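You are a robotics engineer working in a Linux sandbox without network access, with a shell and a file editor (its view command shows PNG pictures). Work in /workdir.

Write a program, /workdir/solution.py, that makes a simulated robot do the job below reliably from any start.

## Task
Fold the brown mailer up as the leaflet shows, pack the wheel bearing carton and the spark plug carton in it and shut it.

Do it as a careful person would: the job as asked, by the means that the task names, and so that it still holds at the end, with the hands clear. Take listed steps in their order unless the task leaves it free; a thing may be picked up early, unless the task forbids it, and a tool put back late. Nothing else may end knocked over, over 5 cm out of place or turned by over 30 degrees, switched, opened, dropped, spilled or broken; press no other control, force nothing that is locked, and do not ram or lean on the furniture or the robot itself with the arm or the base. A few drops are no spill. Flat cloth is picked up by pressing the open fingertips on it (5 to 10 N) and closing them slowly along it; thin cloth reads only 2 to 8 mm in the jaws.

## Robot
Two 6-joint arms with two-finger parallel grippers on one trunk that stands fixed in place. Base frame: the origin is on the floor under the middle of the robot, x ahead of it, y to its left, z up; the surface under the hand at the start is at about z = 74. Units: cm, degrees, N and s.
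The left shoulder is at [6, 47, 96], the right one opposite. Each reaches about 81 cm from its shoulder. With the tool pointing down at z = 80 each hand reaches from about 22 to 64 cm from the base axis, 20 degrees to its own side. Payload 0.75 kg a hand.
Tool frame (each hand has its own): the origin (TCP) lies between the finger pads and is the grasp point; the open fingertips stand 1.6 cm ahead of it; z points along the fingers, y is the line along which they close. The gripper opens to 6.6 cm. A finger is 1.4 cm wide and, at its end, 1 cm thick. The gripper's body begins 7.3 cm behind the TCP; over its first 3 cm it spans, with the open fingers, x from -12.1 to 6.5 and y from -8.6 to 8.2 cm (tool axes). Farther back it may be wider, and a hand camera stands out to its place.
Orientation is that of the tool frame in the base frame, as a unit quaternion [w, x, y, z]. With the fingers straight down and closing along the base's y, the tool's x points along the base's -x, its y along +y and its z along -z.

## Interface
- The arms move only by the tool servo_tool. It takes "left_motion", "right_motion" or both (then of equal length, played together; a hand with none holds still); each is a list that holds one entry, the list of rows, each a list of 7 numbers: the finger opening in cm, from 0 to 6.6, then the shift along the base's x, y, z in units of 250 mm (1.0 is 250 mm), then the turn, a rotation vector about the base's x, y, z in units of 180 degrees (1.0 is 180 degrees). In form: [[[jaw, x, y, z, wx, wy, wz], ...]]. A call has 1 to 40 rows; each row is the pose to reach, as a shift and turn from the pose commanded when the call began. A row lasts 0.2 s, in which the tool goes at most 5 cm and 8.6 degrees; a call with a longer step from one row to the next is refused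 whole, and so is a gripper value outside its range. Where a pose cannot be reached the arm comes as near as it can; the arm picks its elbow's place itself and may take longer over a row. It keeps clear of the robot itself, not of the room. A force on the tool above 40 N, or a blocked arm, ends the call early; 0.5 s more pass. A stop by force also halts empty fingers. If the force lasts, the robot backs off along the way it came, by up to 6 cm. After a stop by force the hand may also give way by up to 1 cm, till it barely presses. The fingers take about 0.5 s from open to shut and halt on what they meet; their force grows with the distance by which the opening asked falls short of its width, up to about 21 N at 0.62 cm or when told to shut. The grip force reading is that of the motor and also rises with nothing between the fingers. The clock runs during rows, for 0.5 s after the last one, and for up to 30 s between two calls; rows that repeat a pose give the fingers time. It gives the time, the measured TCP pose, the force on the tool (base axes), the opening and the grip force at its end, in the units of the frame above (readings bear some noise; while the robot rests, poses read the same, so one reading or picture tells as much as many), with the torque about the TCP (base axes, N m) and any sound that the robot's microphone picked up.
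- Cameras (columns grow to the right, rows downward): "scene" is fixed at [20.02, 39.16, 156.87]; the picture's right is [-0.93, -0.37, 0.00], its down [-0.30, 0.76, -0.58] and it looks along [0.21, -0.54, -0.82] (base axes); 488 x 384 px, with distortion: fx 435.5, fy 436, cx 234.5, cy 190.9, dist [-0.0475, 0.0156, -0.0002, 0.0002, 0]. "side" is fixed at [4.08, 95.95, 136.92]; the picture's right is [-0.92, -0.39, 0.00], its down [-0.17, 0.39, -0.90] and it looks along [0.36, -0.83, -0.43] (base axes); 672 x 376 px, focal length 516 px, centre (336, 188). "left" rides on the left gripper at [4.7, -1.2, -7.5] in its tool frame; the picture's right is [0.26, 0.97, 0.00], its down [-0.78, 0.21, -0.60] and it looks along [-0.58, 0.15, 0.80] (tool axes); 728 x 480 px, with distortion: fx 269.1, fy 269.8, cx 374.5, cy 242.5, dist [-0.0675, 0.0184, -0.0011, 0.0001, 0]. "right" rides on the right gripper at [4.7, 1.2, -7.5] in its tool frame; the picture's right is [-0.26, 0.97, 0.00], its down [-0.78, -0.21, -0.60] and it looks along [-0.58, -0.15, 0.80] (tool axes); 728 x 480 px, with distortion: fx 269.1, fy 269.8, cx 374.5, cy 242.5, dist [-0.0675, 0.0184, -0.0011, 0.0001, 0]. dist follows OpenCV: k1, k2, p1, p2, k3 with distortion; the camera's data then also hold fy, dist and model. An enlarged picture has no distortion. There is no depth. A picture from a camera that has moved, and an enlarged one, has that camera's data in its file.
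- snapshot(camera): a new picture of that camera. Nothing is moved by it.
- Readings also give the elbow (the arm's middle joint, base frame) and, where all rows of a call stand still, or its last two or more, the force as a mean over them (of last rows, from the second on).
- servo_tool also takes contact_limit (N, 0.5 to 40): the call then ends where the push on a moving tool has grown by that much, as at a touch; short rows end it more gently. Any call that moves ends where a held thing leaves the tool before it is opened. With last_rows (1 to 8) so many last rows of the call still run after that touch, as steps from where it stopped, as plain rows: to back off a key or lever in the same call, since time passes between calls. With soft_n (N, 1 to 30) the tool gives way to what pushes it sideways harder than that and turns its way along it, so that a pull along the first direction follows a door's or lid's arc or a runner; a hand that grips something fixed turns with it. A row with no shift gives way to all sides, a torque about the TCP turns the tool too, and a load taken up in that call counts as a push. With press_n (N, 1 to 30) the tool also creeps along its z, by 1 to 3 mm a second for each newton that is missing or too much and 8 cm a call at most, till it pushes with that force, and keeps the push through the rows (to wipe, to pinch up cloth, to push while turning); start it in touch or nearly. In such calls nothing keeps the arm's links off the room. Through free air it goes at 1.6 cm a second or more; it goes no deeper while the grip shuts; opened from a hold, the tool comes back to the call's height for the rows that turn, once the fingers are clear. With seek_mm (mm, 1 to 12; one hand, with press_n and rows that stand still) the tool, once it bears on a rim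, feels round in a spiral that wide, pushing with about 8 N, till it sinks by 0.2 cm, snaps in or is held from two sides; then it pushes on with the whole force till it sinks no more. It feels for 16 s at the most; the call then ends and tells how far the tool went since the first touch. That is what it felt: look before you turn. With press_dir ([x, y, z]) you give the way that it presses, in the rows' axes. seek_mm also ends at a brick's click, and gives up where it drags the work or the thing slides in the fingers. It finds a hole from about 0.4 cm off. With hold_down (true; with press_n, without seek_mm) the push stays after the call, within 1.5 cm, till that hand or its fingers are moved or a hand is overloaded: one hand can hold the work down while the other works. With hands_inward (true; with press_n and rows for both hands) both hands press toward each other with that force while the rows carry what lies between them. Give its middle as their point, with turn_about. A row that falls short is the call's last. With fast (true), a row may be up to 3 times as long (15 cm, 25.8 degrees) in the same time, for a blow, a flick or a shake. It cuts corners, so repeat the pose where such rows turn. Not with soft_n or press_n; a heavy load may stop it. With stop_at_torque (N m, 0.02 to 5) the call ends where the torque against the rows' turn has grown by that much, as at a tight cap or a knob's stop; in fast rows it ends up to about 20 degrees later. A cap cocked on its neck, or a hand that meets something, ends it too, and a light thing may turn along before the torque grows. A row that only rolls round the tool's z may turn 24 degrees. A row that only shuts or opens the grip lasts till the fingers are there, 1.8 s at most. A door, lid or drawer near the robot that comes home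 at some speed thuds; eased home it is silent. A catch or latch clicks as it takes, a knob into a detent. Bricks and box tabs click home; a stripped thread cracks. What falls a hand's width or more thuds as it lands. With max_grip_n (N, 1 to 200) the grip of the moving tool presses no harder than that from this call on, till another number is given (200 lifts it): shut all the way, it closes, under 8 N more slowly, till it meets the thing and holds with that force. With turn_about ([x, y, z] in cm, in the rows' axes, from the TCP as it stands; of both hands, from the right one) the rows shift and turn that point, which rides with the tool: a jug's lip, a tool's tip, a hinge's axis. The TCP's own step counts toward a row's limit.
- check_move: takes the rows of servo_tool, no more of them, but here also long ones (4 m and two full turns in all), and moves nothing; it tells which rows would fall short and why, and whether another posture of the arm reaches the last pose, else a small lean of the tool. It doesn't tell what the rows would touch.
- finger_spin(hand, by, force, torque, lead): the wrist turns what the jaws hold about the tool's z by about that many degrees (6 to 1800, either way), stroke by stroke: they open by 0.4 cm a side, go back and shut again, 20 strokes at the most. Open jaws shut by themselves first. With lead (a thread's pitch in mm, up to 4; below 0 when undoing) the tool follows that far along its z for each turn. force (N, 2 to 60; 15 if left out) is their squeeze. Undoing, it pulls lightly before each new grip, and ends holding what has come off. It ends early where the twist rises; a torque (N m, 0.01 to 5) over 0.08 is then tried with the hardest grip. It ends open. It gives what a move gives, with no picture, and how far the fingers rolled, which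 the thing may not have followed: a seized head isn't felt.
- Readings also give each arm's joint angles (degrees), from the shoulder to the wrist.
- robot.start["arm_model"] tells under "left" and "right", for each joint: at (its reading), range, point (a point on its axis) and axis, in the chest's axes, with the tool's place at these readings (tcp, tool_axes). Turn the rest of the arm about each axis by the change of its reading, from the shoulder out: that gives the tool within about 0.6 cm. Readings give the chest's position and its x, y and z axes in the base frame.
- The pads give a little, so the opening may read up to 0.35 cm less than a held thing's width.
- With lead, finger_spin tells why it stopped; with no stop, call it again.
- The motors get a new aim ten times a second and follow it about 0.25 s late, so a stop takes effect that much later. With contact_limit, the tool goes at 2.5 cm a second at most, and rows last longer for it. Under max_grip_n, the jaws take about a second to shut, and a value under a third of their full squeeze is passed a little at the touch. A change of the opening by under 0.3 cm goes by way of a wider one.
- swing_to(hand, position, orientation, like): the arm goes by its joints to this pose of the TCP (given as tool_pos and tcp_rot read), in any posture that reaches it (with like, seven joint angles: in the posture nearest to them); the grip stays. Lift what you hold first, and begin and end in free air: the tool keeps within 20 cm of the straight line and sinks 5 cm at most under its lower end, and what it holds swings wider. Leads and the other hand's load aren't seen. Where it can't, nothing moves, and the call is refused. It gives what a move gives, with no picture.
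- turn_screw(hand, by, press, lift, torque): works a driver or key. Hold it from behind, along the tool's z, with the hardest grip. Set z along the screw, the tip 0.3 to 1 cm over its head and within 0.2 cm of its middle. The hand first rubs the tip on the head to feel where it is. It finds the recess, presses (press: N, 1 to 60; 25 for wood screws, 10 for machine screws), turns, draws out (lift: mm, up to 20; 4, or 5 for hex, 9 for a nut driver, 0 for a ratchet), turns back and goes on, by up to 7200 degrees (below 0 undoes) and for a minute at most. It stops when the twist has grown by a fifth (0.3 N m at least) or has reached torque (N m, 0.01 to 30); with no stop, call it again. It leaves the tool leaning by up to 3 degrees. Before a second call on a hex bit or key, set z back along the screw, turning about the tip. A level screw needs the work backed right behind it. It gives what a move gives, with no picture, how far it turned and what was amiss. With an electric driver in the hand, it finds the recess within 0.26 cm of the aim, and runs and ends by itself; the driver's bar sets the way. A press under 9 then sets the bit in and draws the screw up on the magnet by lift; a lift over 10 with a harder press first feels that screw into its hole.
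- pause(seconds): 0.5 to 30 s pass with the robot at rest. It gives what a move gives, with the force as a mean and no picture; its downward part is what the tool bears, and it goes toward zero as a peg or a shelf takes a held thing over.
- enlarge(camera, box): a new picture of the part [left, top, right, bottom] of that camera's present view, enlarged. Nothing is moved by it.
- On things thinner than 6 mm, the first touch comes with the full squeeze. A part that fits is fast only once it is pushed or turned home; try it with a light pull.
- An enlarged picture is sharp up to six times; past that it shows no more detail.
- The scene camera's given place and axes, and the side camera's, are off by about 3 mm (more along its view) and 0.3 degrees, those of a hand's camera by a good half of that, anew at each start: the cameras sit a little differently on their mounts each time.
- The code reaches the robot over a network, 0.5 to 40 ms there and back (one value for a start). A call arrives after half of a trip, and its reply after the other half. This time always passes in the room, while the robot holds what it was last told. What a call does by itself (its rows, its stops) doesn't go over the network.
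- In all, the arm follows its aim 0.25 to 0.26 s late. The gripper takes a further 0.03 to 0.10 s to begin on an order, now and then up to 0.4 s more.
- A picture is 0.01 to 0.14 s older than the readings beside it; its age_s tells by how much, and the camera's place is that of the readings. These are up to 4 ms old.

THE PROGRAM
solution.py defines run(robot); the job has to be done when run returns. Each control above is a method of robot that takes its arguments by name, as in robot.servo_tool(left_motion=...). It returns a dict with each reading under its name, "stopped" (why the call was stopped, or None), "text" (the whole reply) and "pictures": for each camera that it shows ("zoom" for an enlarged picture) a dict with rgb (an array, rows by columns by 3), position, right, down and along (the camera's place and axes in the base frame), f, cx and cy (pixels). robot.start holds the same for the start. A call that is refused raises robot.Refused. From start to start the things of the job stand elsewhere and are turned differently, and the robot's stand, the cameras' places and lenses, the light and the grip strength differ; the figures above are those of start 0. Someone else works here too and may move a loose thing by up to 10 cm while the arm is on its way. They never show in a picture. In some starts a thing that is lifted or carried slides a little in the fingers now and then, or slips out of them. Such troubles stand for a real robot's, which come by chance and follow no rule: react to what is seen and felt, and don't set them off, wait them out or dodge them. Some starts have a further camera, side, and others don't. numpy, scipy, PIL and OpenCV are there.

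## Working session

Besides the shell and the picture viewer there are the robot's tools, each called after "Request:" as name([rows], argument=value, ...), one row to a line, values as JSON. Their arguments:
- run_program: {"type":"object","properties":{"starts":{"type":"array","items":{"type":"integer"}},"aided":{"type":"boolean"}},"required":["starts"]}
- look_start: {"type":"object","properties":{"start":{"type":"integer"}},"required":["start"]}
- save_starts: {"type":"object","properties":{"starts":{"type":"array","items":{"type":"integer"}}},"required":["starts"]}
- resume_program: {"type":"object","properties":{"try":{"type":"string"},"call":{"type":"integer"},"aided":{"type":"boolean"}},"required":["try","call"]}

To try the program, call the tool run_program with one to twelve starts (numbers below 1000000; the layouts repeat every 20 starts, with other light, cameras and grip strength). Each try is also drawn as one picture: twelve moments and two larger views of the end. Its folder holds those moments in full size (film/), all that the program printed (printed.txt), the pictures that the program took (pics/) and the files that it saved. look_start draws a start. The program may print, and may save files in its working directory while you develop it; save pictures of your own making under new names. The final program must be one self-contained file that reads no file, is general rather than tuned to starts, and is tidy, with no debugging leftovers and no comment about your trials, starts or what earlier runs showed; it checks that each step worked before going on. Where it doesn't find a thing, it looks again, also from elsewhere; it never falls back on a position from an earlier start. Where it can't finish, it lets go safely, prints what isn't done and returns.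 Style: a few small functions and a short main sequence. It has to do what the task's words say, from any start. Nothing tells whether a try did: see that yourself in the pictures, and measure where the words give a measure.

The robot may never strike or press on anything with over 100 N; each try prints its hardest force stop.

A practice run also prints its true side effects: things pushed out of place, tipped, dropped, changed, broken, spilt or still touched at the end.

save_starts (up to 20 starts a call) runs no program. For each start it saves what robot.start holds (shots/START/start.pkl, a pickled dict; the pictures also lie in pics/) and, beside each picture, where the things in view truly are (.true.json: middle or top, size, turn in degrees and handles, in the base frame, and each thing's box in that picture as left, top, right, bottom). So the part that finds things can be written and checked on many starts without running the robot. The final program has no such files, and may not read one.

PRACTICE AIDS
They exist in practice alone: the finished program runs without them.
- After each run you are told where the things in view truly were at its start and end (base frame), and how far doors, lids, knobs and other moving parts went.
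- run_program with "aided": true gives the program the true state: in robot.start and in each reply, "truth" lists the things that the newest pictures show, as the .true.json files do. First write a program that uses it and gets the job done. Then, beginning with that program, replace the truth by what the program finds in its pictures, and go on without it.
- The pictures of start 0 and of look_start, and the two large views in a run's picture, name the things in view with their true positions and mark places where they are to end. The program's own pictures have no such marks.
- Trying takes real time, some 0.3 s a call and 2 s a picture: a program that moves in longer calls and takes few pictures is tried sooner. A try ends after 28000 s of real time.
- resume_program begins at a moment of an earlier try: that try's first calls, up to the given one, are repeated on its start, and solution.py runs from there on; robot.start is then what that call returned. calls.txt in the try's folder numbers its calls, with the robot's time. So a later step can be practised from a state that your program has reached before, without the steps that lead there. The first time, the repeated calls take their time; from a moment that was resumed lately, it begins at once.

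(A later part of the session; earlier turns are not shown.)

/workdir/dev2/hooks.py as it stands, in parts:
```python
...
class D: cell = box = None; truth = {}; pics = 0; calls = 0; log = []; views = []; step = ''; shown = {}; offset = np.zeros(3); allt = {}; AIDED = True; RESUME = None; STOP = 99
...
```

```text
truly, at the end (base frame, cm): brown mailer middle [36.9, 1.7, 74.1], turned -90.0 degrees; wheel bearing carton middle [36.1, -2.7, 75.0], turned -90.0 degrees; brown mailer inside top [37.3, 1.7, 74.2], turned -90.0 degrees; spark plug carton middle [38.7, 4.1, 75.2], turned -85.0 degrees; brown mailer left wall top middle [36.8, 10.1, 80.0], turned to 86.1 degrees (shut 90.0, open 0.0); brown mailer right wall top middle [36.9, -6.7, 80.0], turned to 89.1 degrees (shut 90.0, open 0.0); brown mailer left outer wall middle [36.8, 10.3, 77.1], turned to 89.5 degrees (shut 90.0, open 0.0); brown mailer left lid wing middle [36.9, 9.4, 77.6], turned to 92.3 degrees (shut 90.0, open 0.0); brown mailer left front ear middle [34.2, 10.1, 76.9], turned to 89.4 degrees (shut 90.0, open 0.0); brown mailer left inner wall middle [36.8, 9.8, 77.2], turned to 93.2 degrees (shut 90.0, open 0.0); brown mailer left back ear middle [39.4, 10.1, 76.8], turned to 89.4 degrees (shut 90.0, open 0.0); brown mailer right outer wall middle [36.9, -6.9, 77.1], turned to 89.5 degrees (shut 90.0, open 0.0); brown mailer right lid wing middle [37.0, -6.0, 77.6], turned to 91.9 degrees (shut 90.0, open 0.0); brown mailer right front ear middle [34.3, -6.7, 76.9], turned to 89.4 degrees (shut 90.0, open 0.0); brown mailer right inner wall middle [36.9, -6.4, 77.1], turned to 90.1 degrees (shut 90.0, open 0.0); brown mailer right back ear middle [39.5, -6.6, 76.8], turned to 89.4 degrees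 (shut 90.0, open 0.0)
truly, parts that move: brown mailer back wall turns from 90 (shut) to 0 (open) degrees: -0 at the start, -0.6 to 152.9 on the way, 91.3 at the end; brown mailer front wall turns from 90 (shut) to 0 (open) degrees: 0 at the start, 0 to 141.6 on the way, 89.1 at the end; brown mailer left outer wall turns from 90 (shut) to 0 (open) degrees: -0 at the start, -1.1 to 90.5 on the way, 89.5 at the end; brown mailer left back ear turns from 90 (shut) to 0 (open) degrees: 0 at the start, -27.8 to 141.7 on the way, 89.4 at the end; brown mailer left front ear turns from 90 (shut) to 0 (open) degrees: -0 at the start, -4 to 143.6 on the way, 89.4 at the end; brown mailer right outer wall turns from 90 (shut) to 0 (open) degrees: -0 at the start, -1.5 to 90.5 on the way, 89.5 at the end; brown mailer right back ear turns from 90 (shut) to 0 (open) degrees: 0 at the start, -13.5 to 138.1 on the way, 89.4 at the end; brown mailer right front ear turns from 90 (shut) to 0 (open) degrees: -0 at the start, -4.6 to 147.2 on the way, 89.4 at the end
The mailer is packed and shut.

start 103: the program ran to its end; ended at 1149 s after 620 calls; force stops 0; side effects: none; picture: runs/068_start103/film.png
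truly, at the start (base frame, cm): brown mailer middle [34.2, -1.5, 74.1], turned -103.0 degrees; wheel bearing carton middle [55.1, -18.9, 74.8], turned 70.0 degrees; brown mailer inside top [34.6, -1.6, 74.2], turned -103.0 degrees; spark plug carton middle [28.1, -27.3, 75.0], turned -139.0 degrees; brown mailer left outer wall middle [36.7, 9.7, 74.1], turned to -0.0 degrees (shut 90.0, open 0.0); brown mailer left front ear middle [29.3, 10.2, 74.1], turned to -0.0 degrees (shut 90.0, open 0.0); brown mailer left back ear middle [43.7, 6.9, 74.1], turned to 0.0 degrees (shut 90.0, open 0.0); brown mailer left wall top middle [37.4, 12.8, 74.1], turned to -0.0 degrees (shut 90.0, open 0.0); brown mailer front wall middle [26.9, 0.1, 74.1], turned to 0.0 degrees (shut 90.0, open 0.0); brown mailer back wall middle [41.6, -3.2, 74.1], turned to -0.0 degrees (shut 90.0, open 0.0); brown mailer left inner wall middle [38.1, 15.9, 74.1], turned to -0.0 degrees (shut 90.0, open 0.0); brown mailer left lid wing middle [51.0, 4.9, 74.1], turned to 0.0 degrees (shut 90.0, open 0.0); brown mailer lid middle [48.8, -4.8, 74.1], turned to -0.0 degrees (shut 90.0, open 0.0); brown mailer right inner wall middle [30.3, -18.9, 74.1], turned to -0.0 degrees (shut 90.0, open 0.0); brown mailer right outer wall middle [31.7, -12.8, 74.1], turned to -0.0 degrees (shut 90.0, open 0.0); brown mailer right front ear middle [24.8, -10.0, 74.1], turned to -0.0 degrees (shut 90.0, open 0.0)
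truly, at the end (base frame, cm): brown mailer middle [38.0, 1.4, 74.1], turned -89.0 degrees; wheel bearing carton middle [37.6, -3.1, 75.0], turned -180.0 degrees; brown mailer inside top [38.4, 1.4, 74.2], turned -89.0 degrees; spark plug carton middle [40.0, 3.7, 75.2], turned -85.0 degrees; brown mailer left wall top middle [37.8, 9.8, 80.0], turned to 90.4 degrees (shut 90.0, open 0.0); brown mailer right wall top middle [38.1, -6.9, 80.0], turned to 88.0 degrees (shut 90.0, open 0.0); brown mailer left lid wing middle [37.9, 9.2, 77.6], turned to 90.5 degrees (shut 90.0, open 0.0); brown mailer left outer wall middle [37.8, 10.0, 77.1], turned to 89.5 degrees (shut 90.0, open 0.0); brown mailer left front ear middle [35.1, 9.7, 76.9], turned to 89.4 degrees (shut 90.0, open 0.0); brown mailer left inner wall middle [37.8, 9.5, 77.1], turned to 88.9 degrees (shut 90.0, open 0.0); brown mailer left back ear middle [40.3, 9.8, 76.8], turned to 89.4 degrees (shut 90.0, open 0.0); brown mailer right outer wall middle [38.1, -7.2, 77.1], turned to 89.5 degrees (shut 90.0, open 0.0); brown mailer right front ear middle [35.5, -7.0, 76.9], turned to 89.4 degrees (shut 90.0, open 0.0); brown mailer right lid wing middle [38.2, -6.2, 77.6], turned to 92.7 degrees (shut 90.0, open 0.0); brown mailer right inner wall middle [38.1, -6.7, 77.1], turned to 91.3 degrees (shut 90.0, open 0.0); brown mailer right back ear middle [40.7, -6.9, 76.8], turned to 89.4 degrees (shut 90.0, open 0.0)
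truly, parts that move: brown mailer left outer wall turns from 90 (shut) to 0 (open) degrees: -0 at the start, -1.2 to 90.4 on the way, 89.5 at the end; brown mailer left front ear turns from 90 (shut) to 0 (open) degrees: -0 at the start, -4.2 to 143.6 on the way, 89.4 at the end; brown mailer left back ear turns from 90 (shut) to 0 (open) degrees: 0 at the start, -25.2 to 139.5 on the way, 89.4 at the end; brown mailer left wall top turns from 90 (shut) to 0 (open) degrees: -0 at the start, -0.2 to 103.2 on the way, 90.4 at the end; brown mailer front wall turns from 90 (shut) to 0 (open) degrees: 0 at the start, 0 to 141.7 on the way, 89.2 at the end; brown mailer back wall turns from 90 (shut) to 0 (open) degrees: -0 at the start, -0.6 to 151.1 on the way, 90.9 at the end; brown mailer left inner wall turns from 90 (shut) to 0 (open) degrees: -0 at the start, -0 to 108.4 on the way, 88.9 at the end; brown mailer left lid wing turns from 90 (shut) to 0 (open) degrees: 0 at the start, -0.4 to 156.7 on the way, 90.5 at the end
The mailer is packed and shut.

start 104: the program ran to its end; ended at 1279 s after 697 calls; force stops 0; side effects: none; picture: runs/068_start104/film.png
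truly, at the start (base frame, cm): brown mailer middle [40.0, 5.6, 74.1], turned 175.0 degrees; wheel bearing carton middle [29.5, -22.5, 74.8], turned -13.0 degrees; brown mailer inside top [39.9, 5.2, 74.2], turned 175.0 degrees; spark plug carton middle [45.3, -25.4, 75.0], turned -125.0 degrees; brown mailer right outer wall middle [28.5, 6.7, 74.1], turned to -0.0 degrees (shut 90.0, open 0.0); brown mailer right front ear middle [30.4, 13.9, 74.1], turned to -0.0 degrees (shut 90.0, open 0.0); brown mailer front wall middle [40.7, 13.1, 74.1], turned to 0.0 degrees (shut 90.0, open 0.0); brown mailer right back ear middle [29.0, -0.7, 74.1], turned to 0.0 degrees (shut 90.0, open 0.0); brown mailer right wall top middle [25.3, 7.0, 74.1], turned to -0.0 degrees (shut 90.0, open 0.0); brown mailer back wall middle [39.3, -1.9, 74.1], turned to -0.0 degrees (shut 90.0, open 0.0); brown mailer right inner wall middle [22.2, 7.3, 74.1], turned to -0.0 degrees (shut 90.0, open 0.0); brown mailer right lid wing middle [28.7, -8.4, 74.1], turned to 0.0 degrees (shut 90.0, open 0.0); brown mailer lid middle [38.6, -9.3, 74.1], turned to -0.0 degrees (shut 90.0, open 0.0); brown mailer left outer wall middle [51.5, 4.6, 74.1], turned to -0.0 degrees (shut 90.0, open 0.0); brown mailer left front ear middle [50.9, 12.0, 74.1], turned to -0.0 degrees (shut 90.0, open 0.0); brown mailer tuck flap middle [37.9, -16.4, 74.1], turned to -0.0 degrees (shut 90.0, open 0.0)
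truly, at the end (base frame, cm): brown mailer middle [37.5, 0.9, 74.1], turned -89.0 degrees; wheel bearing carton middle [36.7, -3.5, 75.0], turned 94.0 degrees; brown mailer inside top [37.9, 0.9, 74.2], turned -89.0 degrees; spark plug carton middle [39.2, 3.5, 75.2], turned -82.0 degrees; brown mailer left wall top middle [37.3, 9.3, 80.0], turned to 92.8 degrees (shut 90.0, open 0.0); brown mailer right wall top middle [37.7, -7.4, 80.0], turned to 91.5 degrees (shut 90.0, open 0.0); brown mailer left outer wall middle [37.3, 9.5, 77.1], turned to 89.5 degrees (shut 90.0, open 0.0); brown mailer left lid wing middle [37.4, 8.6, 77.6], turned to 93.0 degrees (shut 90.0, open 0.0); brown mailer left front ear middle [34.6, 9.2, 76.9], turned to 89.4 degrees (shut 90.0, open 0.0); brown mailer left inner wall middle [37.3, 9.0, 77.1], turned to 86.5 degrees (shut 90.0, open 0.0); brown mailer left back ear middle [39.8, 9.3, 76.8], turned to 89.4 degrees (shut 90.0, open 0.0); brown mailer right outer wall middle [37.7, -7.7, 77.1], turned to 89.5 degrees (shut 90.0, open 0.0); brown mailer right lid wing middle [37.7, -6.9, 77.6], turned to 89.0 degrees (shut 90.0, open 0.0); brown mailer right inner wall middle [37.6, -7.2, 77.1], turned to 87.8 degrees (shut 90.0, open 0.0); brown mailer right back ear middle [40.2, -7.4, 76.8], turned to 89.4 degrees (shut 90.0, open 0.0); brown mailer lid middle [37.5, 0.9, 79.8], turned to 91.6 degrees (shut 90.0, open 0.0)
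truly, parts that move: brown mailer right outer wall turns from 90 (shut) to 0 (open) degrees: -0 at the start, -2.1 to 90.4 on the way, 89.5 at the end; brown mailer right front ear turns from 90 (shut) to 0 (open) degrees: -0 at the start, -4.9 to 143.4 on the way, 89.4 at the end; brown mailer front wall turns from 90 (shut) to 0 (open) degrees: 0 at the start, -0.4 to 141.6 on the way, 89.2 at the end; brown mailer right back ear turns from 90 (shut) to 0 (open) degrees: 0 at the start, -12.9 to 138.6 on the way, 89.4 at the end; brown mailer right wall top turns from 90 (shut) to 0 (open) degrees: -0 at the start, -0 to 94.9 on the way, 91.5 at the end; brown mailer back wall turns from 90 (shut) to 0 (open) degrees: -0 at the start, -0.5 to 151.8 on the way, 91 at the end; brown mailer right inner wall turns from 90 (shut) to 0 (open) degrees: -0 at the start, -0 to 108.4 on the way, 87.8 at the end; brown mailer right lid wing turns from 90 (shut) to 0 (open) degrees: 0 at the start, -12.6 to 157.7 on the way, 89 at the end
set aside spark plug carton: the carton is not in the fingers
The mailer is packed and shut.

start 105: the program ran to its end; ended at 1182 s after 628 calls; force stops 0; side effects: none; picture: runs/068_start105/film.png
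truly, at the start (base frame, cm): brown mailer middle [37.2, 4.8, 74.1], turned -66.0 degrees; wheel bearing carton middle [26.5, -16.6, 74.8], turned -164.0 degrees; brown mailer inside top [37.6, 4.9, 74.2], turned -66.0 degrees; spark plug carton middle [43.1, -26.2, 75.0], turned 171.0 degrees; brown mailer front wall middle [30.3, 1.8, 74.1], turned to 0.0 degrees (shut 90.0, open 0.0); brown mailer left outer wall middle [32.6, 15.4, 74.1], turned to -0.0 degrees (shut 90.0, open 0.0); brown mailer back wall middle [44.1, 7.8, 74.1], turned to -0.0 degrees (shut 90.0, open 0.0); brown mailer left front ear middle [26.3, 11.3, 74.1], turned to -0.0 degrees (shut 90.0, open 0.0); brown mailer left back ear middle [39.8, 17.2, 74.1], turned to 0.0 degrees (shut 90.0, open 0.0); brown mailer left wall top middle [31.3, 18.3, 74.1], turned to -0.0 degrees (shut 90.0, open 0.0); brown mailer right front ear middle [34.6, -7.6, 74.1], turned to -0.0 degrees (shut 90.0, open 0.0); brown mailer right outer wall middle [41.8, -5.8, 74.1], turned to -0.0 degrees (shut 90.0, open 0.0); brown mailer left inner wall middle [30.0, 21.1, 74.1], turned to -0.0 degrees (shut 90.0, open 0.0); brown mailer right back ear middle [48.1, -1.7, 74.1], turned to 0.0 degrees (shut 90.0, open 0.0); brown mailer lid middle [50.9, 10.8, 74.1], turned to -0.0 degrees (shut 90.0, open 0.0); brown mailer right wall top middle [43.1, -8.7, 74.1], turned to -0.0 degrees (shut 90.0, open 0.0)
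truly, at the end (base frame, cm): brown mailer middle [38.0, 1.3, 74.1], turned -89.0 degrees; wheel bearing carton middle [37.7, -3.1, 75.0], turned 2.0 degrees; brown mailer inside top [38.4, 1.4, 74.2], turned -89.0 degrees; spark plug carton middle [40.4, 3.6, 75.2], turned -87.0 degrees; brown mailer left wall top middle [37.9, 9.7, 80.0], turned to 85.8 degrees (shut 90.0, open 0.0); brown mailer right wall top middle [38.1, -7.0, 80.0], turned to 94.0 degrees (shut 90.0, open 0.0); brown mailer left outer wall middle [37.9, 9.9, 77.1], turned to 89.5 degrees (shut 90.0, open 0.0); brown mailer left lid wing middle [38.0, 9.1, 77.6], turned to 91.2 degrees (shut 90.0, open 0.0); brown mailer left front ear middle [35.2, 9.7, 76.9], turned to 89.4 degrees (shut 90.0, open 0.0); brown mailer left inner wall middle [37.9, 9.4, 77.2], turned to 93.4 degrees (shut 90.0, open 0.0); brown mailer left back ear middle [40.4, 9.7, 76.8], turned to 89.4 degrees (shut 90.0, open 0.0); brown mailer right outer wall middle [38.1, -7.3, 77.1], turned to 89.6 degrees (shut 90.0, open 0.0); brown mailer right front ear middle [35.5, -7.1, 76.9], turned to 89.4 degrees (shut 90.0, open 0.0); brown mailer right lid wing middle [38.2, -6.3, 77.6], turned to 92.4 degrees (shut 90.0, open 0.0); brown mailer right inner wall middle [38.1, -6.7, 77.1], turned to 85.3 degrees (shut 90.0, open 0.0); brown mailer right back ear middle [40.7, -7.0, 76.8], turned to 89.4 degrees (shut 90.0, open 0.0)
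truly, parts that move: brown mailer front wall turns from 90 (shut) to 0 (open) degrees: 0 at the start, 0 to 142.1 on the way, 89.2 at the end; brown mailer left outer wall turns from 90 (shut) to 0 (open) degrees: -0 at the start, -1.4 to 90.4 on the way, 89.5 at the end; brown mailer back wall turns from 90 (shut) to 0 (open) degrees: -0 at the start, -0.5 to 152.4 on the way, 91.1 at the end; brown mailer left front ear turns from 90 (shut) to 0 (open) degrees: -0 at the start, -4.6 to 145.6 on the way, 89.4 at the end; brown mailer left back ear turns from 90 (shut) to 0 (open) degrees: 0 at the start, -27.6 to 142.6 on the way, 89.4 at the end; brown mailer left wall top turns from 90 (shut) to 0 (open) degrees: -0 at the start, -0 to 87.5 on the way, 85.8 at the end; brown mailer right front ear turns from 90 (shut) to 0 (open) degrees: -0 at the start, -5.3 to 141.7 on the way, 89.4 at the end; brown mailer right outer wall turns from 90 (shut) to 0 (open) degrees: -0 at the start, -1.5 to 90.4 on the way, 89.6 at the end
The mailer is packed and shut.

start 106: the program ran to its end; ended at 1183 s after 651 calls; force stops 0; side effects: none; picture: runs/068_start106/film.png
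truly, at the start (base frame, cm): brown mailer middle [35.7, -1.7, 74.1], turned -126.0 degrees; wheel bearing carton middle [31.5, -27.4, 74.8], turned 106.0 degrees; brown mailer inside top [36.1, -1.9, 74.2], turned -126.0 degrees; spark plug carton middle [53.8, -23.6, 75.1], turned 148.0 degrees; brown mailer left front ear middle [35.8, 11.0, 74.1], turned to -0.0 degrees (shut 90.0, open 0.0); brown mailer front wall middle [29.6, 2.7, 74.1], turned to -0.0 degrees (shut 90.0, open 0.0); brown mailer left outer wall middle [42.5, 7.7, 74.1], turned to -0.0 degrees (shut 90.0, open 0.0); brown mailer left wall top middle [44.4, 10.3, 74.1], turned to -0.0 degrees (shut 90.0, open 0.0); brown mailer left back ear middle [47.8, 2.4, 74.1], turned to 0.0 degrees (shut 90.0, open 0.0); brown mailer left inner wall middle [46.2, 12.8, 74.1], turned to -0.0 degrees (shut 90.0, open 0.0); brown mailer back wall middle [41.9, -6.1, 74.1], turned to -0.0 degrees (shut 90.0, open 0.0); brown mailer right front ear middle [23.7, -5.7, 74.1], turned to 0.0 degrees (shut 90.0, open 0.0); brown mailer right outer wall middle [29.0, -11.0, 74.1], turned to 0.0 degrees (shut 90.0, open 0.0); brown mailer right back ear middle [35.6, -14.3, 74.1], turned to 0.0 degrees (shut 90.0, open 0.0); brown mailer right wall top middle [27.1, -13.6, 74.1], turned to -0.0 degrees (shut 90.0, open 0.0); brown mailer left lid wing middle [53.7, -2.4, 74.1], turned to 0.0 degrees (shut 90.0, open 0.0)
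truly, at the end (base frame, cm): brown mailer middle [37.7, 1.6, 74.1], turned -89.0 degrees; wheel bearing carton middle [37.3, -2.9, 75.0], turned -88.0 degrees; brown mailer inside top [38.1, 1.6, 74.2], turned -89.0 degrees; spark plug carton middle [39.3, 3.9, 75.2], turned -87.0 degrees; brown mailer left wall top middle [37.5, 9.9, 80.0], turned to 90.4 degrees (shut 90.0, open 0.0); brown mailer right wall top middle [37.9, -6.8, 80.0], turned to 88.8 degrees (shut 90.0, open 0.0); brown mailer left outer wall middle [37.5, 10.2, 77.1], turned to 89.5 degrees (shut 90.0, open 0.0); brown mailer left lid wing middle [37.6, 9.2, 77.6], turned to 91.9 degrees (shut 90.0, open 0.0); brown mailer left front ear middle [34.8, 9.9, 76.9], turned to 89.4 degrees (shut 90.0, open 0.0); brown mailer left inner wall middle [37.5, 9.6, 77.1], turned to 88.9 degrees (shut 90.0, open 0.0); brown mailer left back ear middle [40.1, 10.0, 76.8], turned to 89.4 degrees (shut 90.0, open 0.0); brown mailer right outer wall middle [37.9, -7.0, 77.1], turned to 89.5 degrees (shut 90.0, open 0.0); brown mailer right lid wing middle [38.0, -6.2, 77.6], turned to 89.0 degrees (shut 90.0, open 0.0); brown mailer right front ear middle [35.2, -6.9, 76.9], turned to 89.4 degrees (shut 90.0, open 0.0); brown mailer right inner wall middle [37.9, -6.5, 77.1], turned to 90.5 degrees (shut 90.0, open 0.0); brown mailer right back ear middle [40.5, -6.7, 76.8], turned to 89.4 degrees (shut 90.0, open 0.0)
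truly, parts that move: brown mailer left front ear turns from 90 (shut) to 0 (open) degrees: -0 at the start, -4.1 to 143.8 on the way, 89.4 at the end; brown mailer front wall turns from 90 (shut) to 0 (open) degrees: -0 at the start, -0 to 141.7 on the way, 89.2 at the end; brown mailer left outer wall turns from 90 (shut) to 0 (open) degrees: -0 at the start, -1.4 to 90.2 on the way, 89.5 at the end; brown mailer left wall top turns from 90 (shut) to 0 (open) degrees: -0 at the start, -0 to 94 on the way, 90.4 at the end; brown mailer left back ear turns from 90 (shut) to 0 (open) degrees: 0 at the start, -27.5 to 138.3 on the way, 89.4 at the end; brown mailer left inner wall turns from 90 (shut) to 0 (open) degrees: -0 at the start, -0 to 108.8 on the way, 88.9 at the end; brown mailer back wall turns from 90 (shut) to 0 (open) degrees: -0 at the start, -0.5 to 152.7 on the way, 91 at the end; brown mailer right front ear turns from 90 (shut) to 0 (open) degrees: 0 at the start, -5.4 to 144.7 on the way, 89.4 at the end
The mailer is packed and shut.

start 107: the program ran to its end; ended at 1170 s after 639 calls; force stops 0; side effects: none; picture: runs/068_start107/film.png
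truly, at the start (base frame, cm): brown mailer middle [36.2, 5.3, 74.1], turned -59.0 degrees; wheel bearing carton middle [41.9, -13.5, 74.9], turned 121.0 degrees; brown mailer inside top [36.6, 5.5, 74.2], turned -59.0 degrees; spark plug carton middle [52.3, -23.1, 75.0], turned -100.0 degrees; brown mailer back wall middle [42.7, 9.2, 74.1], turned to -0.0 degrees (shut 90.0, open 0.0); brown mailer left outer wall middle [30.2, 15.1, 74.1], turned to -0.0 degrees (shut 90.0, open 0.0); brown mailer front wall middle [29.8, 1.4, 74.1], turned to 0.0 degrees (shut 90.0, open 0.0); brown mailer left back ear middle [37.1, 17.9, 74.1], turned to 0.0 degrees (shut 90.0, open 0.0); brown mailer left front ear middle [24.6, 10.2, 74.1], turned to 0.0 degrees (shut 90.0, open 0.0); brown mailer left wall top middle [28.6, 17.9, 74.1], turned to -0.0 degrees (shut 90.0, open 0.0); brown mailer right front ear middle [35.3, -7.4, 74.1], turned to 0.0 degrees (shut 90.0, open 0.0); brown mailer right inner wall middle [45.6, -9.9, 74.1], turned to 0.0 degrees (shut 90.0, open 0.0); brown mailer right wall top middle [43.9, -7.3, 74.1], turned to -0.0 degrees (shut 90.0, open 0.0); brown mailer left inner wall middle [26.9, 20.5, 74.1], turned to -0.0 degrees (shut 90.0, open 0.0); brown mailer right outer wall middle [42.3, -4.6, 74.1], turned to -0.0 degrees (shut 90.0, open 0.0); brown mailer lid middle [49.0, 13.1, 74.1], turned to 0.0 degrees (shut 90.0, open 0.0)
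truly, at the end (base frame, cm): brown mailer middle [37.7, 0.5, 74.1], turned -88.0 degrees; wheel bearing carton middle [36.9, -4.0, 75.0], turned -88.0 degrees; brown mailer inside top [38.1, 0.5, 74.2], turned -88.0 degrees; spark plug carton middle [39.3, 3.1, 75.2], turned -80.0 degrees; brown mailer left wall top middle [37.5, 8.9, 80.0], turned to 87.5 degrees (shut 90.0, open 0.0); brown mailer right wall top middle [37.9, -7.9, 80.0], turned to 86.7 degrees (shut 90.0, open 0.0); brown mailer left outer wall middle [37.5, 9.1, 77.1], turned to 89.5 degrees (shut 90.0, open 0.0); brown mailer left lid wing middle [37.6, 8.2, 77.6], turned to 91.4 degrees (shut 90.0, open 0.0); brown mailer left inner wall middle [37.5, 8.6, 77.1], turned to 91.8 degrees (shut 90.0, open 0.0); brown mailer left front ear middle [34.8, 8.8, 76.9], turned to 89.4 degrees (shut 90.0, open 0.0); brown mailer left back ear middle [40.0, 8.9, 76.8], turned to 89.4 degrees (shut 90.0, open 0.0); brown mailer right outer wall middle [37.9, -8.1, 77.1], turned to 89.5 degrees (shut 90.0, open 0.0); brown mailer right front ear middle [35.3, -7.9, 76.9], turned to 89.4 degrees (shut 90.0, open 0.0); brown mailer right lid wing middle [38.0, -7.2, 77.6], turned to 92.5 degrees (shut 90.0, open 0.0); brown mailer right inner wall middle [37.9, -7.6, 77.2], turned to 92.6 degrees (shut 90.0, open 0.0); brown mailer right back ear middle [40.5, -7.8, 76.8], turned to 89.4 degrees (shut 90.0, open 0.0)
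truly, parts that move: brown mailer back wall turns from 90 (shut) to 0 (open) degrees: -0 at the start, -0.5 to 153.2 on the way, 91.1 at the end; brown mailer left outer wall turns from 90 (shut) to 0 (open) degrees: -0 at the start, -1.6 to 90.2 on the way, 89.5 at the end; brown mailer front wall turns from 90 (shut) to 0 (open) degrees: 0 at the start, 0 to 142.3 on the way, 89.2 at the end; brown mailer left back ear turns from 90 (shut) to 0 (open) degrees: 0 at the start, -28.9 to 139.5 on the way, 89.4 at the end; brown mailer left front ear turns from 90 (shut) to 0 (open) degrees: 0 at the start, -4.8 to 141.4 on the way, 89.4 at the end; brown mailer left wall top turns from 90 (shut) to 0 (open) degrees: -0 at the start, -0 to 90.7 on the way, 87.5 at the end; brown mailer right front ear turns from 90 (shut) to 0 (open) degrees: 0 at the start, -5.8 to 144.6 on the way, 89.4 at the end; brown mailer right inner wall turns from 90 (shut) to 0 (open) degrees: 0 at the start, 0 to 109 on the way, 92.6 at the end
The mailer is packed and shut.

start 108: the program ran to its end; ended at 1201 s after 643 calls; force stops 0; side effects: none; picture: runs/068_start108/film.png
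truly, at the start (base frame, cm): brown mailer middle [35.2, -2.3, 74.1], turned -73.0 degrees; wheel bearing carton middle [42.4, -30.9, 74.8], turned -26.0 degrees; brown mailer inside top [35.6, -2.2, 74.2], turned -73.0 degrees; spark plug carton middle [29.7, -30.2, 75.0], turned 134.0 degrees; brown mailer back wall middle [42.4, 0.0, 74.1], turned to -0.0 degrees (shut 90.0, open 0.0); brown mailer front wall middle [28.0, -4.5, 74.1], turned to 0.0 degrees (shut 90.0, open 0.0); brown mailer left outer wall middle [31.8, 8.8, 74.1], turned to -0.0 degrees (shut 90.0, open 0.0); brown mailer left back ear middle [39.2, 9.8, 74.1], turned to 0.0 degrees (shut 90.0, open 0.0); brown mailer left front ear middle [25.1, 5.4, 74.1], turned to -0.0 degrees (shut 90.0, open 0.0); brown mailer left wall top middle [30.8, 11.8, 74.1], turned to -0.0 degrees (shut 90.0, open 0.0); brown mailer right outer wall middle [38.6, -13.3, 74.1], turned to -0.0 degrees (shut 90.0, open 0.0); brown mailer right back ear middle [45.3, -9.9, 74.1], turned to 0.0 degrees (shut 90.0, open 0.0); brown mailer lid middle [49.5, 2.2, 74.1], turned to -0.0 degrees (shut 90.0, open 0.0); brown mailer right front ear middle [31.2, -14.3, 74.1], turned to -0.0 degrees (shut 90.0, open 0.0); brown mailer left inner wall middle [29.9, 14.8, 74.1], turned to -0.0 degrees (shut 90.0, open 0.0); brown mailer left lid wing middle [46.6, 11.7, 74.1], turned to 0.0 degrees (shut 90.0, open 0.0)
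truly, at the end (base frame, cm): brown mailer middle [37.2, 1.1, 74.1], turned -90.0 degrees; wheel bearing carton middle [36.3, -3.4, 75.0], turned 90.0 degrees; brown mailer inside top [37.6, 1.1, 74.2], turned -90.0 degrees; spark plug carton middle [38.9, 3.6, 75.2], turned -86.0 degrees; brown mailer left wall top middle [37.2, 9.5, 80.0], turned to 87.6 degrees (shut 90.0, open 0.0); brown mailer right wall top middle [37.2, -7.3, 80.0], turned to 86.6 degrees (shut 90.0, open 0.0); brown mailer left outer wall middle [37.2, 9.7, 77.1], turned to 89.5 degrees (shut 90.0, open 0.0); brown mailer left lid wing middle [37.2, 8.8, 77.6], turned to 92.3 degrees (shut 90.0, open 0.0); brown mailer left front ear middle [34.5, 9.5, 76.9], turned to 89.4 degrees (shut 90.0, open 0.0); brown mailer left inner wall middle [37.2, 9.2, 77.1], turned to 91.7 degrees (shut 90.0, open 0.0); brown mailer left back ear middle [39.7, 9.5, 76.8], turned to 89.4 degrees (shut 90.0, open 0.0); brown mailer right outer wall middle [37.2, -7.5, 77.1], turned to 89.5 degrees (shut 90.0, open 0.0); brown mailer right front ear middle [34.5, -7.2, 76.9], turned to 89.4 degrees (shut 90.0, open 0.0); brown mailer right lid wing middle [37.3, -6.5, 77.6], turned to 92.1 degrees (shut 90.0, open 0.0); brown mailer right inner wall middle [37.2, -7.0, 77.2], turned to 92.7 degrees (shut 90.0, open 0.0); brown mailer right back ear middle [39.8, -7.2, 76.8], turned to 89.4 degrees (shut 90.0, open 0.0)
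truly, parts that move: brown mailer back wall turns from 90 (shut) to 0 (open) degrees: -0 at the start, -0.6 to 152.9 on the way, 91.1 at the end; brown mailer front wall turns from 90 (shut) to 0 (open) degrees: 0 at the start, 0 to 141.9 on the way, 89.2 at the end; brown mailer left outer wall turns from 90 (shut) to 0 (open) degrees: -0 at the start, -1.4 to 90.2 on the way, 89.5 at the end; brown mailer left back ear turns from 90 (shut) to 0 (open) degrees: 0 at the start, -27.8 to 145.5 on the way, 89.4 at the end; brown mailer left front ear turns from 90 (shut) to 0 (open) degrees: -0 at the start, -4.4 to 145.4 on the way, 89.4 at the end; brown mailer left wall top turns from 90 (shut) to 0 (open) degrees: -0 at the start, -0.3 to 93.6 on the way, 87.6 at the end; brown mailer right outer wall turns from 90 (shut) to 0 (open) degrees: -0 at the start, -1.7 to 90.1 on the way, 89.5 at the end; brown mailer right back ear turns from 90 (shut) to 0 (open) degrees: 0 at the start, -13.5 to 142.5 on the way, 89.4 at the end
The mailer is packed and shut.

start 109: the program ran to its end; ended at 330 s after 292 calls; force stops 0; side effects: none; picture: runs/068_start109/film.png
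truly, at the start (base frame, cm): brown mailer middle [32.7, 4.7, 74.1], turned -64.0 degrees; wheel bearing carton middle [53.9, -20.9, 74.8], turned -137.0 degrees; brown mailer inside top [33.0, 4.9, 74.2], turned -64.0 degrees; spark plug carton middle [30.4, -25.4, 75.0], turned 151.0 degrees; brown mailer front wall middle [25.9, 1.4, 74.1], turned to 0.0 degrees (shut 90.0, open 0.0); brown mailer left front ear middle [21.5, 10.7, 74.1], turned to -0.0 degrees (shut 90.0, open 0.0); brown mailer left outer wall middle [27.6, 15.1, 74.1], turned to -0.0 degrees (shut 90.0, open 0.0); brown mailer right front ear middle [30.6, -7.8, 74.1], turned to -0.0 degrees (shut 90.0, open 0.0); brown mailer back wall middle [39.4, 8.1, 74.1], turned to -0.0 degrees (shut 90.0, open 0.0); brown mailer right inner wall middle [40.5, -11.3, 74.1], turned to -0.0 degrees (shut 90.0, open 0.0); brown mailer right outer wall middle [37.8, -5.6, 74.1], turned to -0.0 degrees (shut 90.0, open 0.0); brown mailer left wall top middle [26.2, 17.9, 74.1], turned to -0.0 degrees (shut 90.0, open 0.0); brown mailer right wall top middle [39.2, -8.5, 74.1], turned to -0.0 degrees (shut 90.0, open 0.0); brown mailer left back ear middle [34.7, 17.2, 74.1], turned to 0.0 degrees (shut 90.0, open 0.0); brown mailer right back ear middle [43.8, -1.3, 74.1], turned to 0.0 degrees (shut 90.0, open 0.0); brown mailer left inner wall middle [24.8, 20.7, 74.1], turned to -0.0 degrees (shut 90.0, open 0.0)
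truly, at the end (base frame, cm): brown mailer middle [32.7, 4.7, 74.1], turned -64.0 degrees; wheel bearing carton middle [53.9, -20.9, 74.8], turned -137.0 degrees; brown mailer inside top [33.0, 4.9, 74.2], turned -64.0 degrees; spark plug carton middle [30.4, -25.4, 75.0], turned 151.0 degrees; brown mailer left back ear middle [34.7, 17.2, 74.1], turned to 0.0 degrees (shut 90.0, open 0.0); brown mailer left lid wing middle [41.8, 20.3, 74.1], turned to 0.0 degrees (shut 90.0, open 0.0); brown mailer left wall top middle [26.2, 17.9, 74.1], turned to -0.0 degrees (shut 90.0, open 0.0); brown mailer left outer wall middle [27.6, 15.1, 74.1], turned to -0.0 degrees (shut 90.0, open 0.0); brown mailer left inner wall middle [24.8, 20.7, 74.1], turned to -0.0 degrees (shut 90.0, open 0.0); brown mailer right inner wall middle [40.5, -11.3, 74.1], turned to -0.0 degrees (shut 90.0, open 0.0); brown mailer right front ear middle [30.6, -7.8, 74.1], turned to -0.0 degrees (shut 90.0, open 0.0); brown mailer right wall top middle [39.2, -8.5, 74.1], turned to -0.0 degrees (shut 90.0, open 0.0); brown mailer back wall middle [39.4, 8.1, 74.1], turned to -0.0 degrees (shut 90.0, open 0.0); brown mailer lid middle [46.1, 11.3, 74.1], turned to -0.0 degrees (shut 90.0, open 0.0); brown mailer right outer wall middle [37.8, -5.6, 74.1], turned to -0.0 degrees (shut 90.0, open 0.0); brown mailer left front ear middle [21.5, 10.7, 74.1], turned to -0.0 degrees (shut 90.0, open 0.0)
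truly, parts that move: brown mailer front wall turns from 90 (shut) to 0 (open) degrees: 0 at the start, 0 to 0 on the way, 0 at the end; brown mailer left front ear turns from 90 (shut) to 0 (open) degrees: -0 at the start, -0 to -0 on the way, -0 at the end; brown mailer left outer wall turns from 90 (shut) to 0 (open) degrees: -0 at the start, -0 to -0 on the way, -0 at the end; brown mailer right front ear turns from 90 (shut) to 0 (open) degrees: -0 at the start, -0 to -0 on the way, -0 at the end; brown mailer back wall turns from 90 (shut) to 0 (open) degrees: -0 at the start, -0 to -0 on the way, -0 at the end; brown mailer right inner wall turns from 90 (shut) to 0 (open) degrees: -0 at the start, -0 to -0 on the way, -0 at the end; brown mailer right outer wall turns from 90 (shut) to 0 (open) degrees: -0 at the start, -0 to -0 on the way, -0 at the end; brown mailer left wall top turns from 90 (shut) to 0 (open) degrees: -0 at the start, -0 to -0 on the way, -0 at the end
set aside wheel bearing carton: the carton is not in the fingers
set aside wheel bearing carton: the carton is not in the fingers
set aside wheel bearing carton: the wheel bearing carton keeps moving
set aside wheel bearing carton: the carton is not in the fingers
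set aside wheel bearing carton: the wheel bearing carton keeps moving
set aside wheel bearing carton: the carton is not in the fingers
Not done: set aside wheel bearing carton, set aside spark plug carton, align 0.8, raise front, raise back, fold ear 1 1, fold ear 1 -1, fold ear -1 1, fold ear -1 -1, raise side -1, roll side -1, raise side 1, roll side 1, pack wheel bearing carton, pack spark plug carton, fold tuck -1, fold wing -1, fold wing 1, shut, square front
```

```bash
cd /workdir && ls runs/068_start109/pics/*.png | xargs -n1 basename | tr '\n' ' ' | cut -c1-1400; python3 -c "
from PIL import Image, ImageDraw
import json,glob,os
fs=sorted(glob.glob('runs/068_start109/pics/*.png'))
k=[i for i,f in enumerate(fs) if 'zoom' in f][0]
fs=fs[k+1:k+17]
W=Image.new('RGB',(4*380,4*250))
for i,f in enumerate(fs):
    im=Image.open(f); im.thumbnail((380,250))
    ImageDraw.Draw(im).text((4,4),os.path.basename(f),fill='yellow')
    W.paste(im,(380*(i%4),250*(i//4)))
W.save('pics/m.png')
"; sed -n '1,60p;296,312p' src/b_vision.py
```

```text
000_left.png 000_right.png 000_scene.png 000_side.png 007_scene.png 008_side.png 009_left.png 010_right.png 012_left.png 015_left.png 017_left.png 020_left.png 022_left.png 027_right.png 029_right.png 032_right.png 035_right.png 037_right.png 041_zoom.png 042_zoom.png 043_left.png 044_right.png 047_zoom.png 048_zoom.png 049_right.png 051_zoom.png 052_zoom.png 053_right.png 063_zoom.png 065_zoom.png 066_right.png 068_zoom.png 069_zoom.png 070_right.png 073_zoom.png 074_zoom.png 075_right.png 077_zoom.png 078_zoom.png 079_right.png 100_scene.png 101_side.png 102_left.png 103_right.png 105_zoom.png 106_zoom.png 107_right.png 110_zoom.png 111_zoom.png 112_right.png 121_zoom.png 122_zoom.png 123_right.png 126_zoom.png 127_zoom.png 128_right.png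 144_scene.png 145_side.png 146_left.png 147_right.png 149_zoom.png 150_zoom.png 151_right.png 154_zoom.png 155_zoom.png 156_right.png 165_zoom.png 166_zoom.png 167_right.png 169_zoom.png 170_zoom.png 171_right.png 173_zoom.png 174_zoom.png 175_right.png 177_zoom.png 178_zoom.png 179_right.png 182_zoom.png 183_zoom.png 184_right.png 192_scene.png 193_side.png 194_left.png 195_right.png 197_zoom.png 198_zoom.png 199_right.png 201_zoom.png 202_zoom.png 203_right.png 212_zoom.png 213_zoom.png 214_right.png 217_zoom.png 218_zoom.png 219_right.png 234_scene.png 235_side.png 236_left.png 237_right.png 239_zoom.png 240_zoom.png 241_right.png 243_zoom


# Seeing

Carton = namedtuple('Carton', 'middle yaw size score', defaults=[0])
CARTON_AREA = (19, 72), (-46, 13)


def reading(reply, hand):
    """A hand's pose as its motors read it."""
    w, x, y, z = reply[hand + '_tcp_rot']
    R = Rotation.from_quat([x, y, z, w]).as_matrix()
    return A(reply[hand + '_tool_pos']) + TIP * R[:, 2], R


def sample(image, xy):
    """Interpolated values at pixel positions, NaN outside the picture."""
    flat = np.nan_to_num(xy).reshape(len(xy), -1, 2).astype('f')
    values = cv2.remap(image, flat[..., 0], flat[..., 1], cv2.INTER_LINEAR, borderValue=(np.nan,) * 3)
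    return values.reshape(xy.shape[:-1] + image.shape[2:])


def cardness(rgb):
    """How brown a colour is."""
    return (rgb[..., 0] - .6 * rgb[..., 1] - .4 * rgb[..., 2]) / (rgb.sum(-1) + 25)


def new_calibration():
    """Per arm its joints' errors, per camera its mounting error; the cameras' colours are added later."""
    keys = [*SIDE, *(camera + ' mount' for camera in ('scene', 'side', *SIDE))]
    return {key: np.zeros(6) for key in keys}


class View:
    """One picture with the robot's posture at that moment."""

    def __init__(self, camera, picture, reply, cal):
        self.camera, self.picture = camera, picture
        self.joints = {hand: inverse(hand, *reading(reply, hand)) for hand in SIDE}
        self.jaws = {hand: reply[hand + '_opening'] for hand in SIDE}
        self.mount = hom(picture['position'], np.c_[picture['right'], picture['down'], picture['along']])
        if camera in SIDE:
            self.mount = np.linalg.inv(hom(*reading(reply, camera))) @ self.mount
        self.rgb = cv2.GaussianBlur(picture['rgb'].astype('f'), (0, 0), .7)
        self.update(cal)

    def pose(self, cal):
        """The camera's transform under a calibration."""
        error = cal[self.camera + ' mount']
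        T = self.mount @ hom(error[:3], rot(error[3:]))
        return hom(*forward(self.camera, self.joints[self.camera] + cal[self.camera])) @ T if self.camera in SIDE else T

    def update(self, cal):
        """Work out the camera's place, the robot's pixels and how much each pixel looks like card (0 to 1)."""
        self.T, colour = self.pose(cal), cardness(self.rgb)
        self.robot = self.robot_mask(cal)
        table = np.median(colour)
        table, card = cal.get(self.camera + ' colours', (table, table + .085))
        share = (colour - table) / (card - table)
        self.card = np.clip(np.minimum(share, 2.8 - share), 0, 1).astype('f')
    return state, agreement


def blueness(rgb):
    return np.clip((rgb[..., 2] - rgb[..., 0]) / (rgb.sum(-1) + 25) / .08 - 1, 0, 1)


def redness(rgb):
    red, green, blue = np.moveaxis(rgb, -1, 0)
    return np.clip((red - green - np.maximum(green - blue, 0)) / (rgb.sum(-1) + 25) / .08 - .6, 0, 1)


CARTONS = {'wheel bearing carton': ((4.3, 4.3, 1.6), blueness), 'spark plug carton': ((8.8, 2.2, 2.0), redness)}


def carton_marks(view, tint, ground):
    """How much each pixel stands out from the table at these points, by a carton's colour or by being pale."""
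```

View /workdir/pics/m.png

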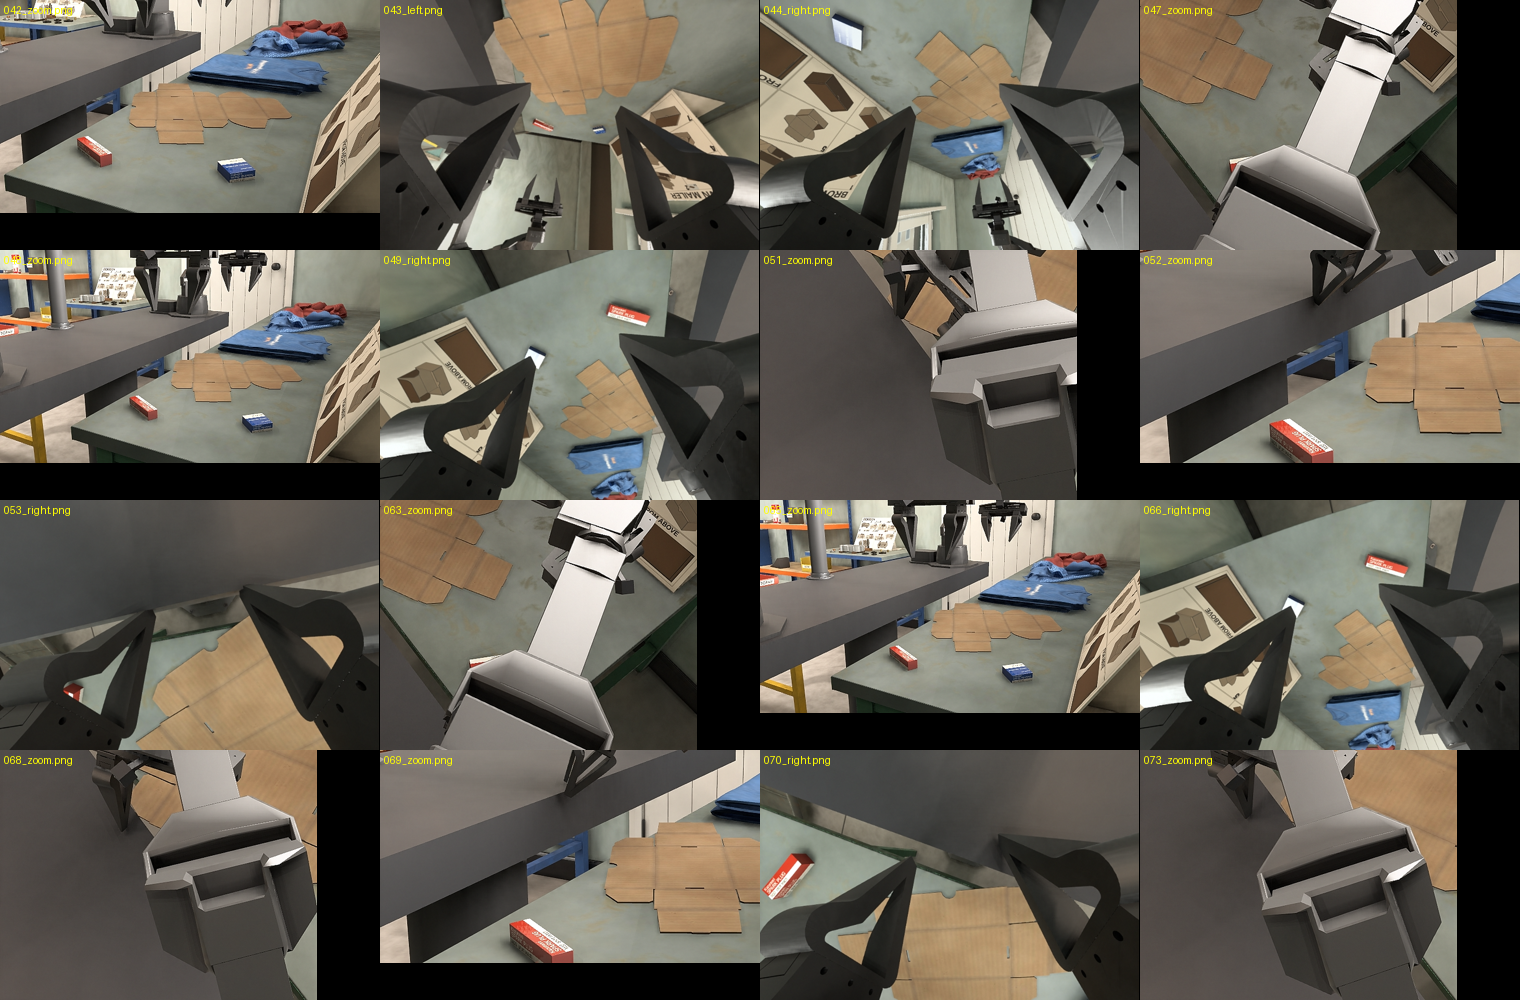

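```bash
cd /workdir && cat dev2/ct.py | head -40; cat > dev2/stop2.py <<'EOF'

D.STOP = 2
EOF
X="aided stop2" ./mk.sh; ls runs/*/log.pkl | wc -l; sed -n '/^def table_grid/,/^$/p' src/b_vision.py; grep -n "spot_carton\|pale_spots\|find_cartons\|fit_carton" src/*.py
```

```text
exec(open('/workdir/logs.py').read())
import multiprocessing as mp
CARTONS = {'wheel bearing carton': ((4.3, 4.3, 1.6), blueness), 'spark plug carton': ((8.8, 2.2, 2.0), redness)}
if len(sys.argv)>2: exec(open(sys.argv[2]).read())
def one(d):
    run=os.path.basename(d); L,fs=load(run); out=[]
    off=A([float(x) for x in re.search(r'survey error \[(.*?)\]',open(d+'/printed.txt').read())[1].split()])
    for i,r in enumerate(L):
        if r['kind']!='cartons' or r['name'] not in r['cartons']: continue
        cams=[v[0] for v in r['views']]+['scene']; r['views']=r['views'][:cams.index('scene',1)]
        size=CARTONS[r['name']][0]; t=r['cartons'][r['name']]; c=find_carton(views_of(r,fs),*CARTONS[r['name']])
        e=None if c is None else (*(c.middle[:2]-t['centre'][:2]-off[:2]),wrap(c.yaw-t['yaw'],90 if size[0]<5 else 180))
        if abs(t['centre'][1])<8:
            sp=spot_carton(views_of(r,fs),*CARTONS[r['name']]); e=None if sp is None else (*(sp[:2]-t['centre'][:2]-off[:2]),0)
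        out.append((run[-2:],i,r['step'][:10],r['name'][:5],len(r['views']),A(t['centre']).round(0),e))
    return out
if __name__=='__main__':
    with mp.Pool(2) as p: R=sum(p.map(one,sorted(glob.glob('/workdir/runs/'+sys.argv[1]+'*'))),[])
    inbox=lambda r: abs(r[5][1])<8
    for r in R:
        if r[-1] is not None and not inbox(r) and (np.hypot(*r[-1][:2])>.6 or abs(r[-1][2])>7): print(*r[:-1],A(r[-1]).round(1))
    print(len(R),'none',sum(r[-1] is None for r in R),'median',np.median([np.hypot(*r[-1][:2]) for r in R if r[-1]]))
    print('in box:',[(r[0],r[3],r[-1] and round(np.hypot(*r[-1][:2]),1)) for r in R if inbox(r) and (r[-1] is None or np.hypot(*r[-1][:2])>1.5)])
114
def table_grid(xs, ys, height=0):
    """Points over a part of the table, half a centimetre apart."""
    x, y = np.meshgrid(np.arange(*xs, .5), np.arange(*ys, .5))
    return np.stack([x, y, np.full(x.shape, TABLE + height)], -1)

src/b_vision.py:337:def fit_carton(views, name, spot):
src/b_vision.py:348:def spot_carton(views, name):
src/b_vision.py:359:def pale_spots(view):
src/b_vision.py:370:def find_cartons(views):
src/b_vision.py:372:    cartons = {name: fit_carton(views, name, spot) for name in CARTONS if (spot := spot_carton(views, name)) is not None}
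src/b_vision.py:373:    for spot in pale_spots(views[-1]) if len(cartons) < len(CARTONS) else ():
src/b_vision.py:374:        fits = {name: fit_carton(views[-1:], name, spot) for name in CARTONS}
src/e_steps.py:57:        cartons = find_cartons(cell.views(A([x, y + 6, TABLE]), 22, ['right']))
src/e_steps.py:66:    return find_cartons(views).get(name) or fit_carton(views, name, carton.middle)
src/e_steps.py:141:    return box.holds(spot_carton(cell.views(box.at(0, 0), 14), name))
```

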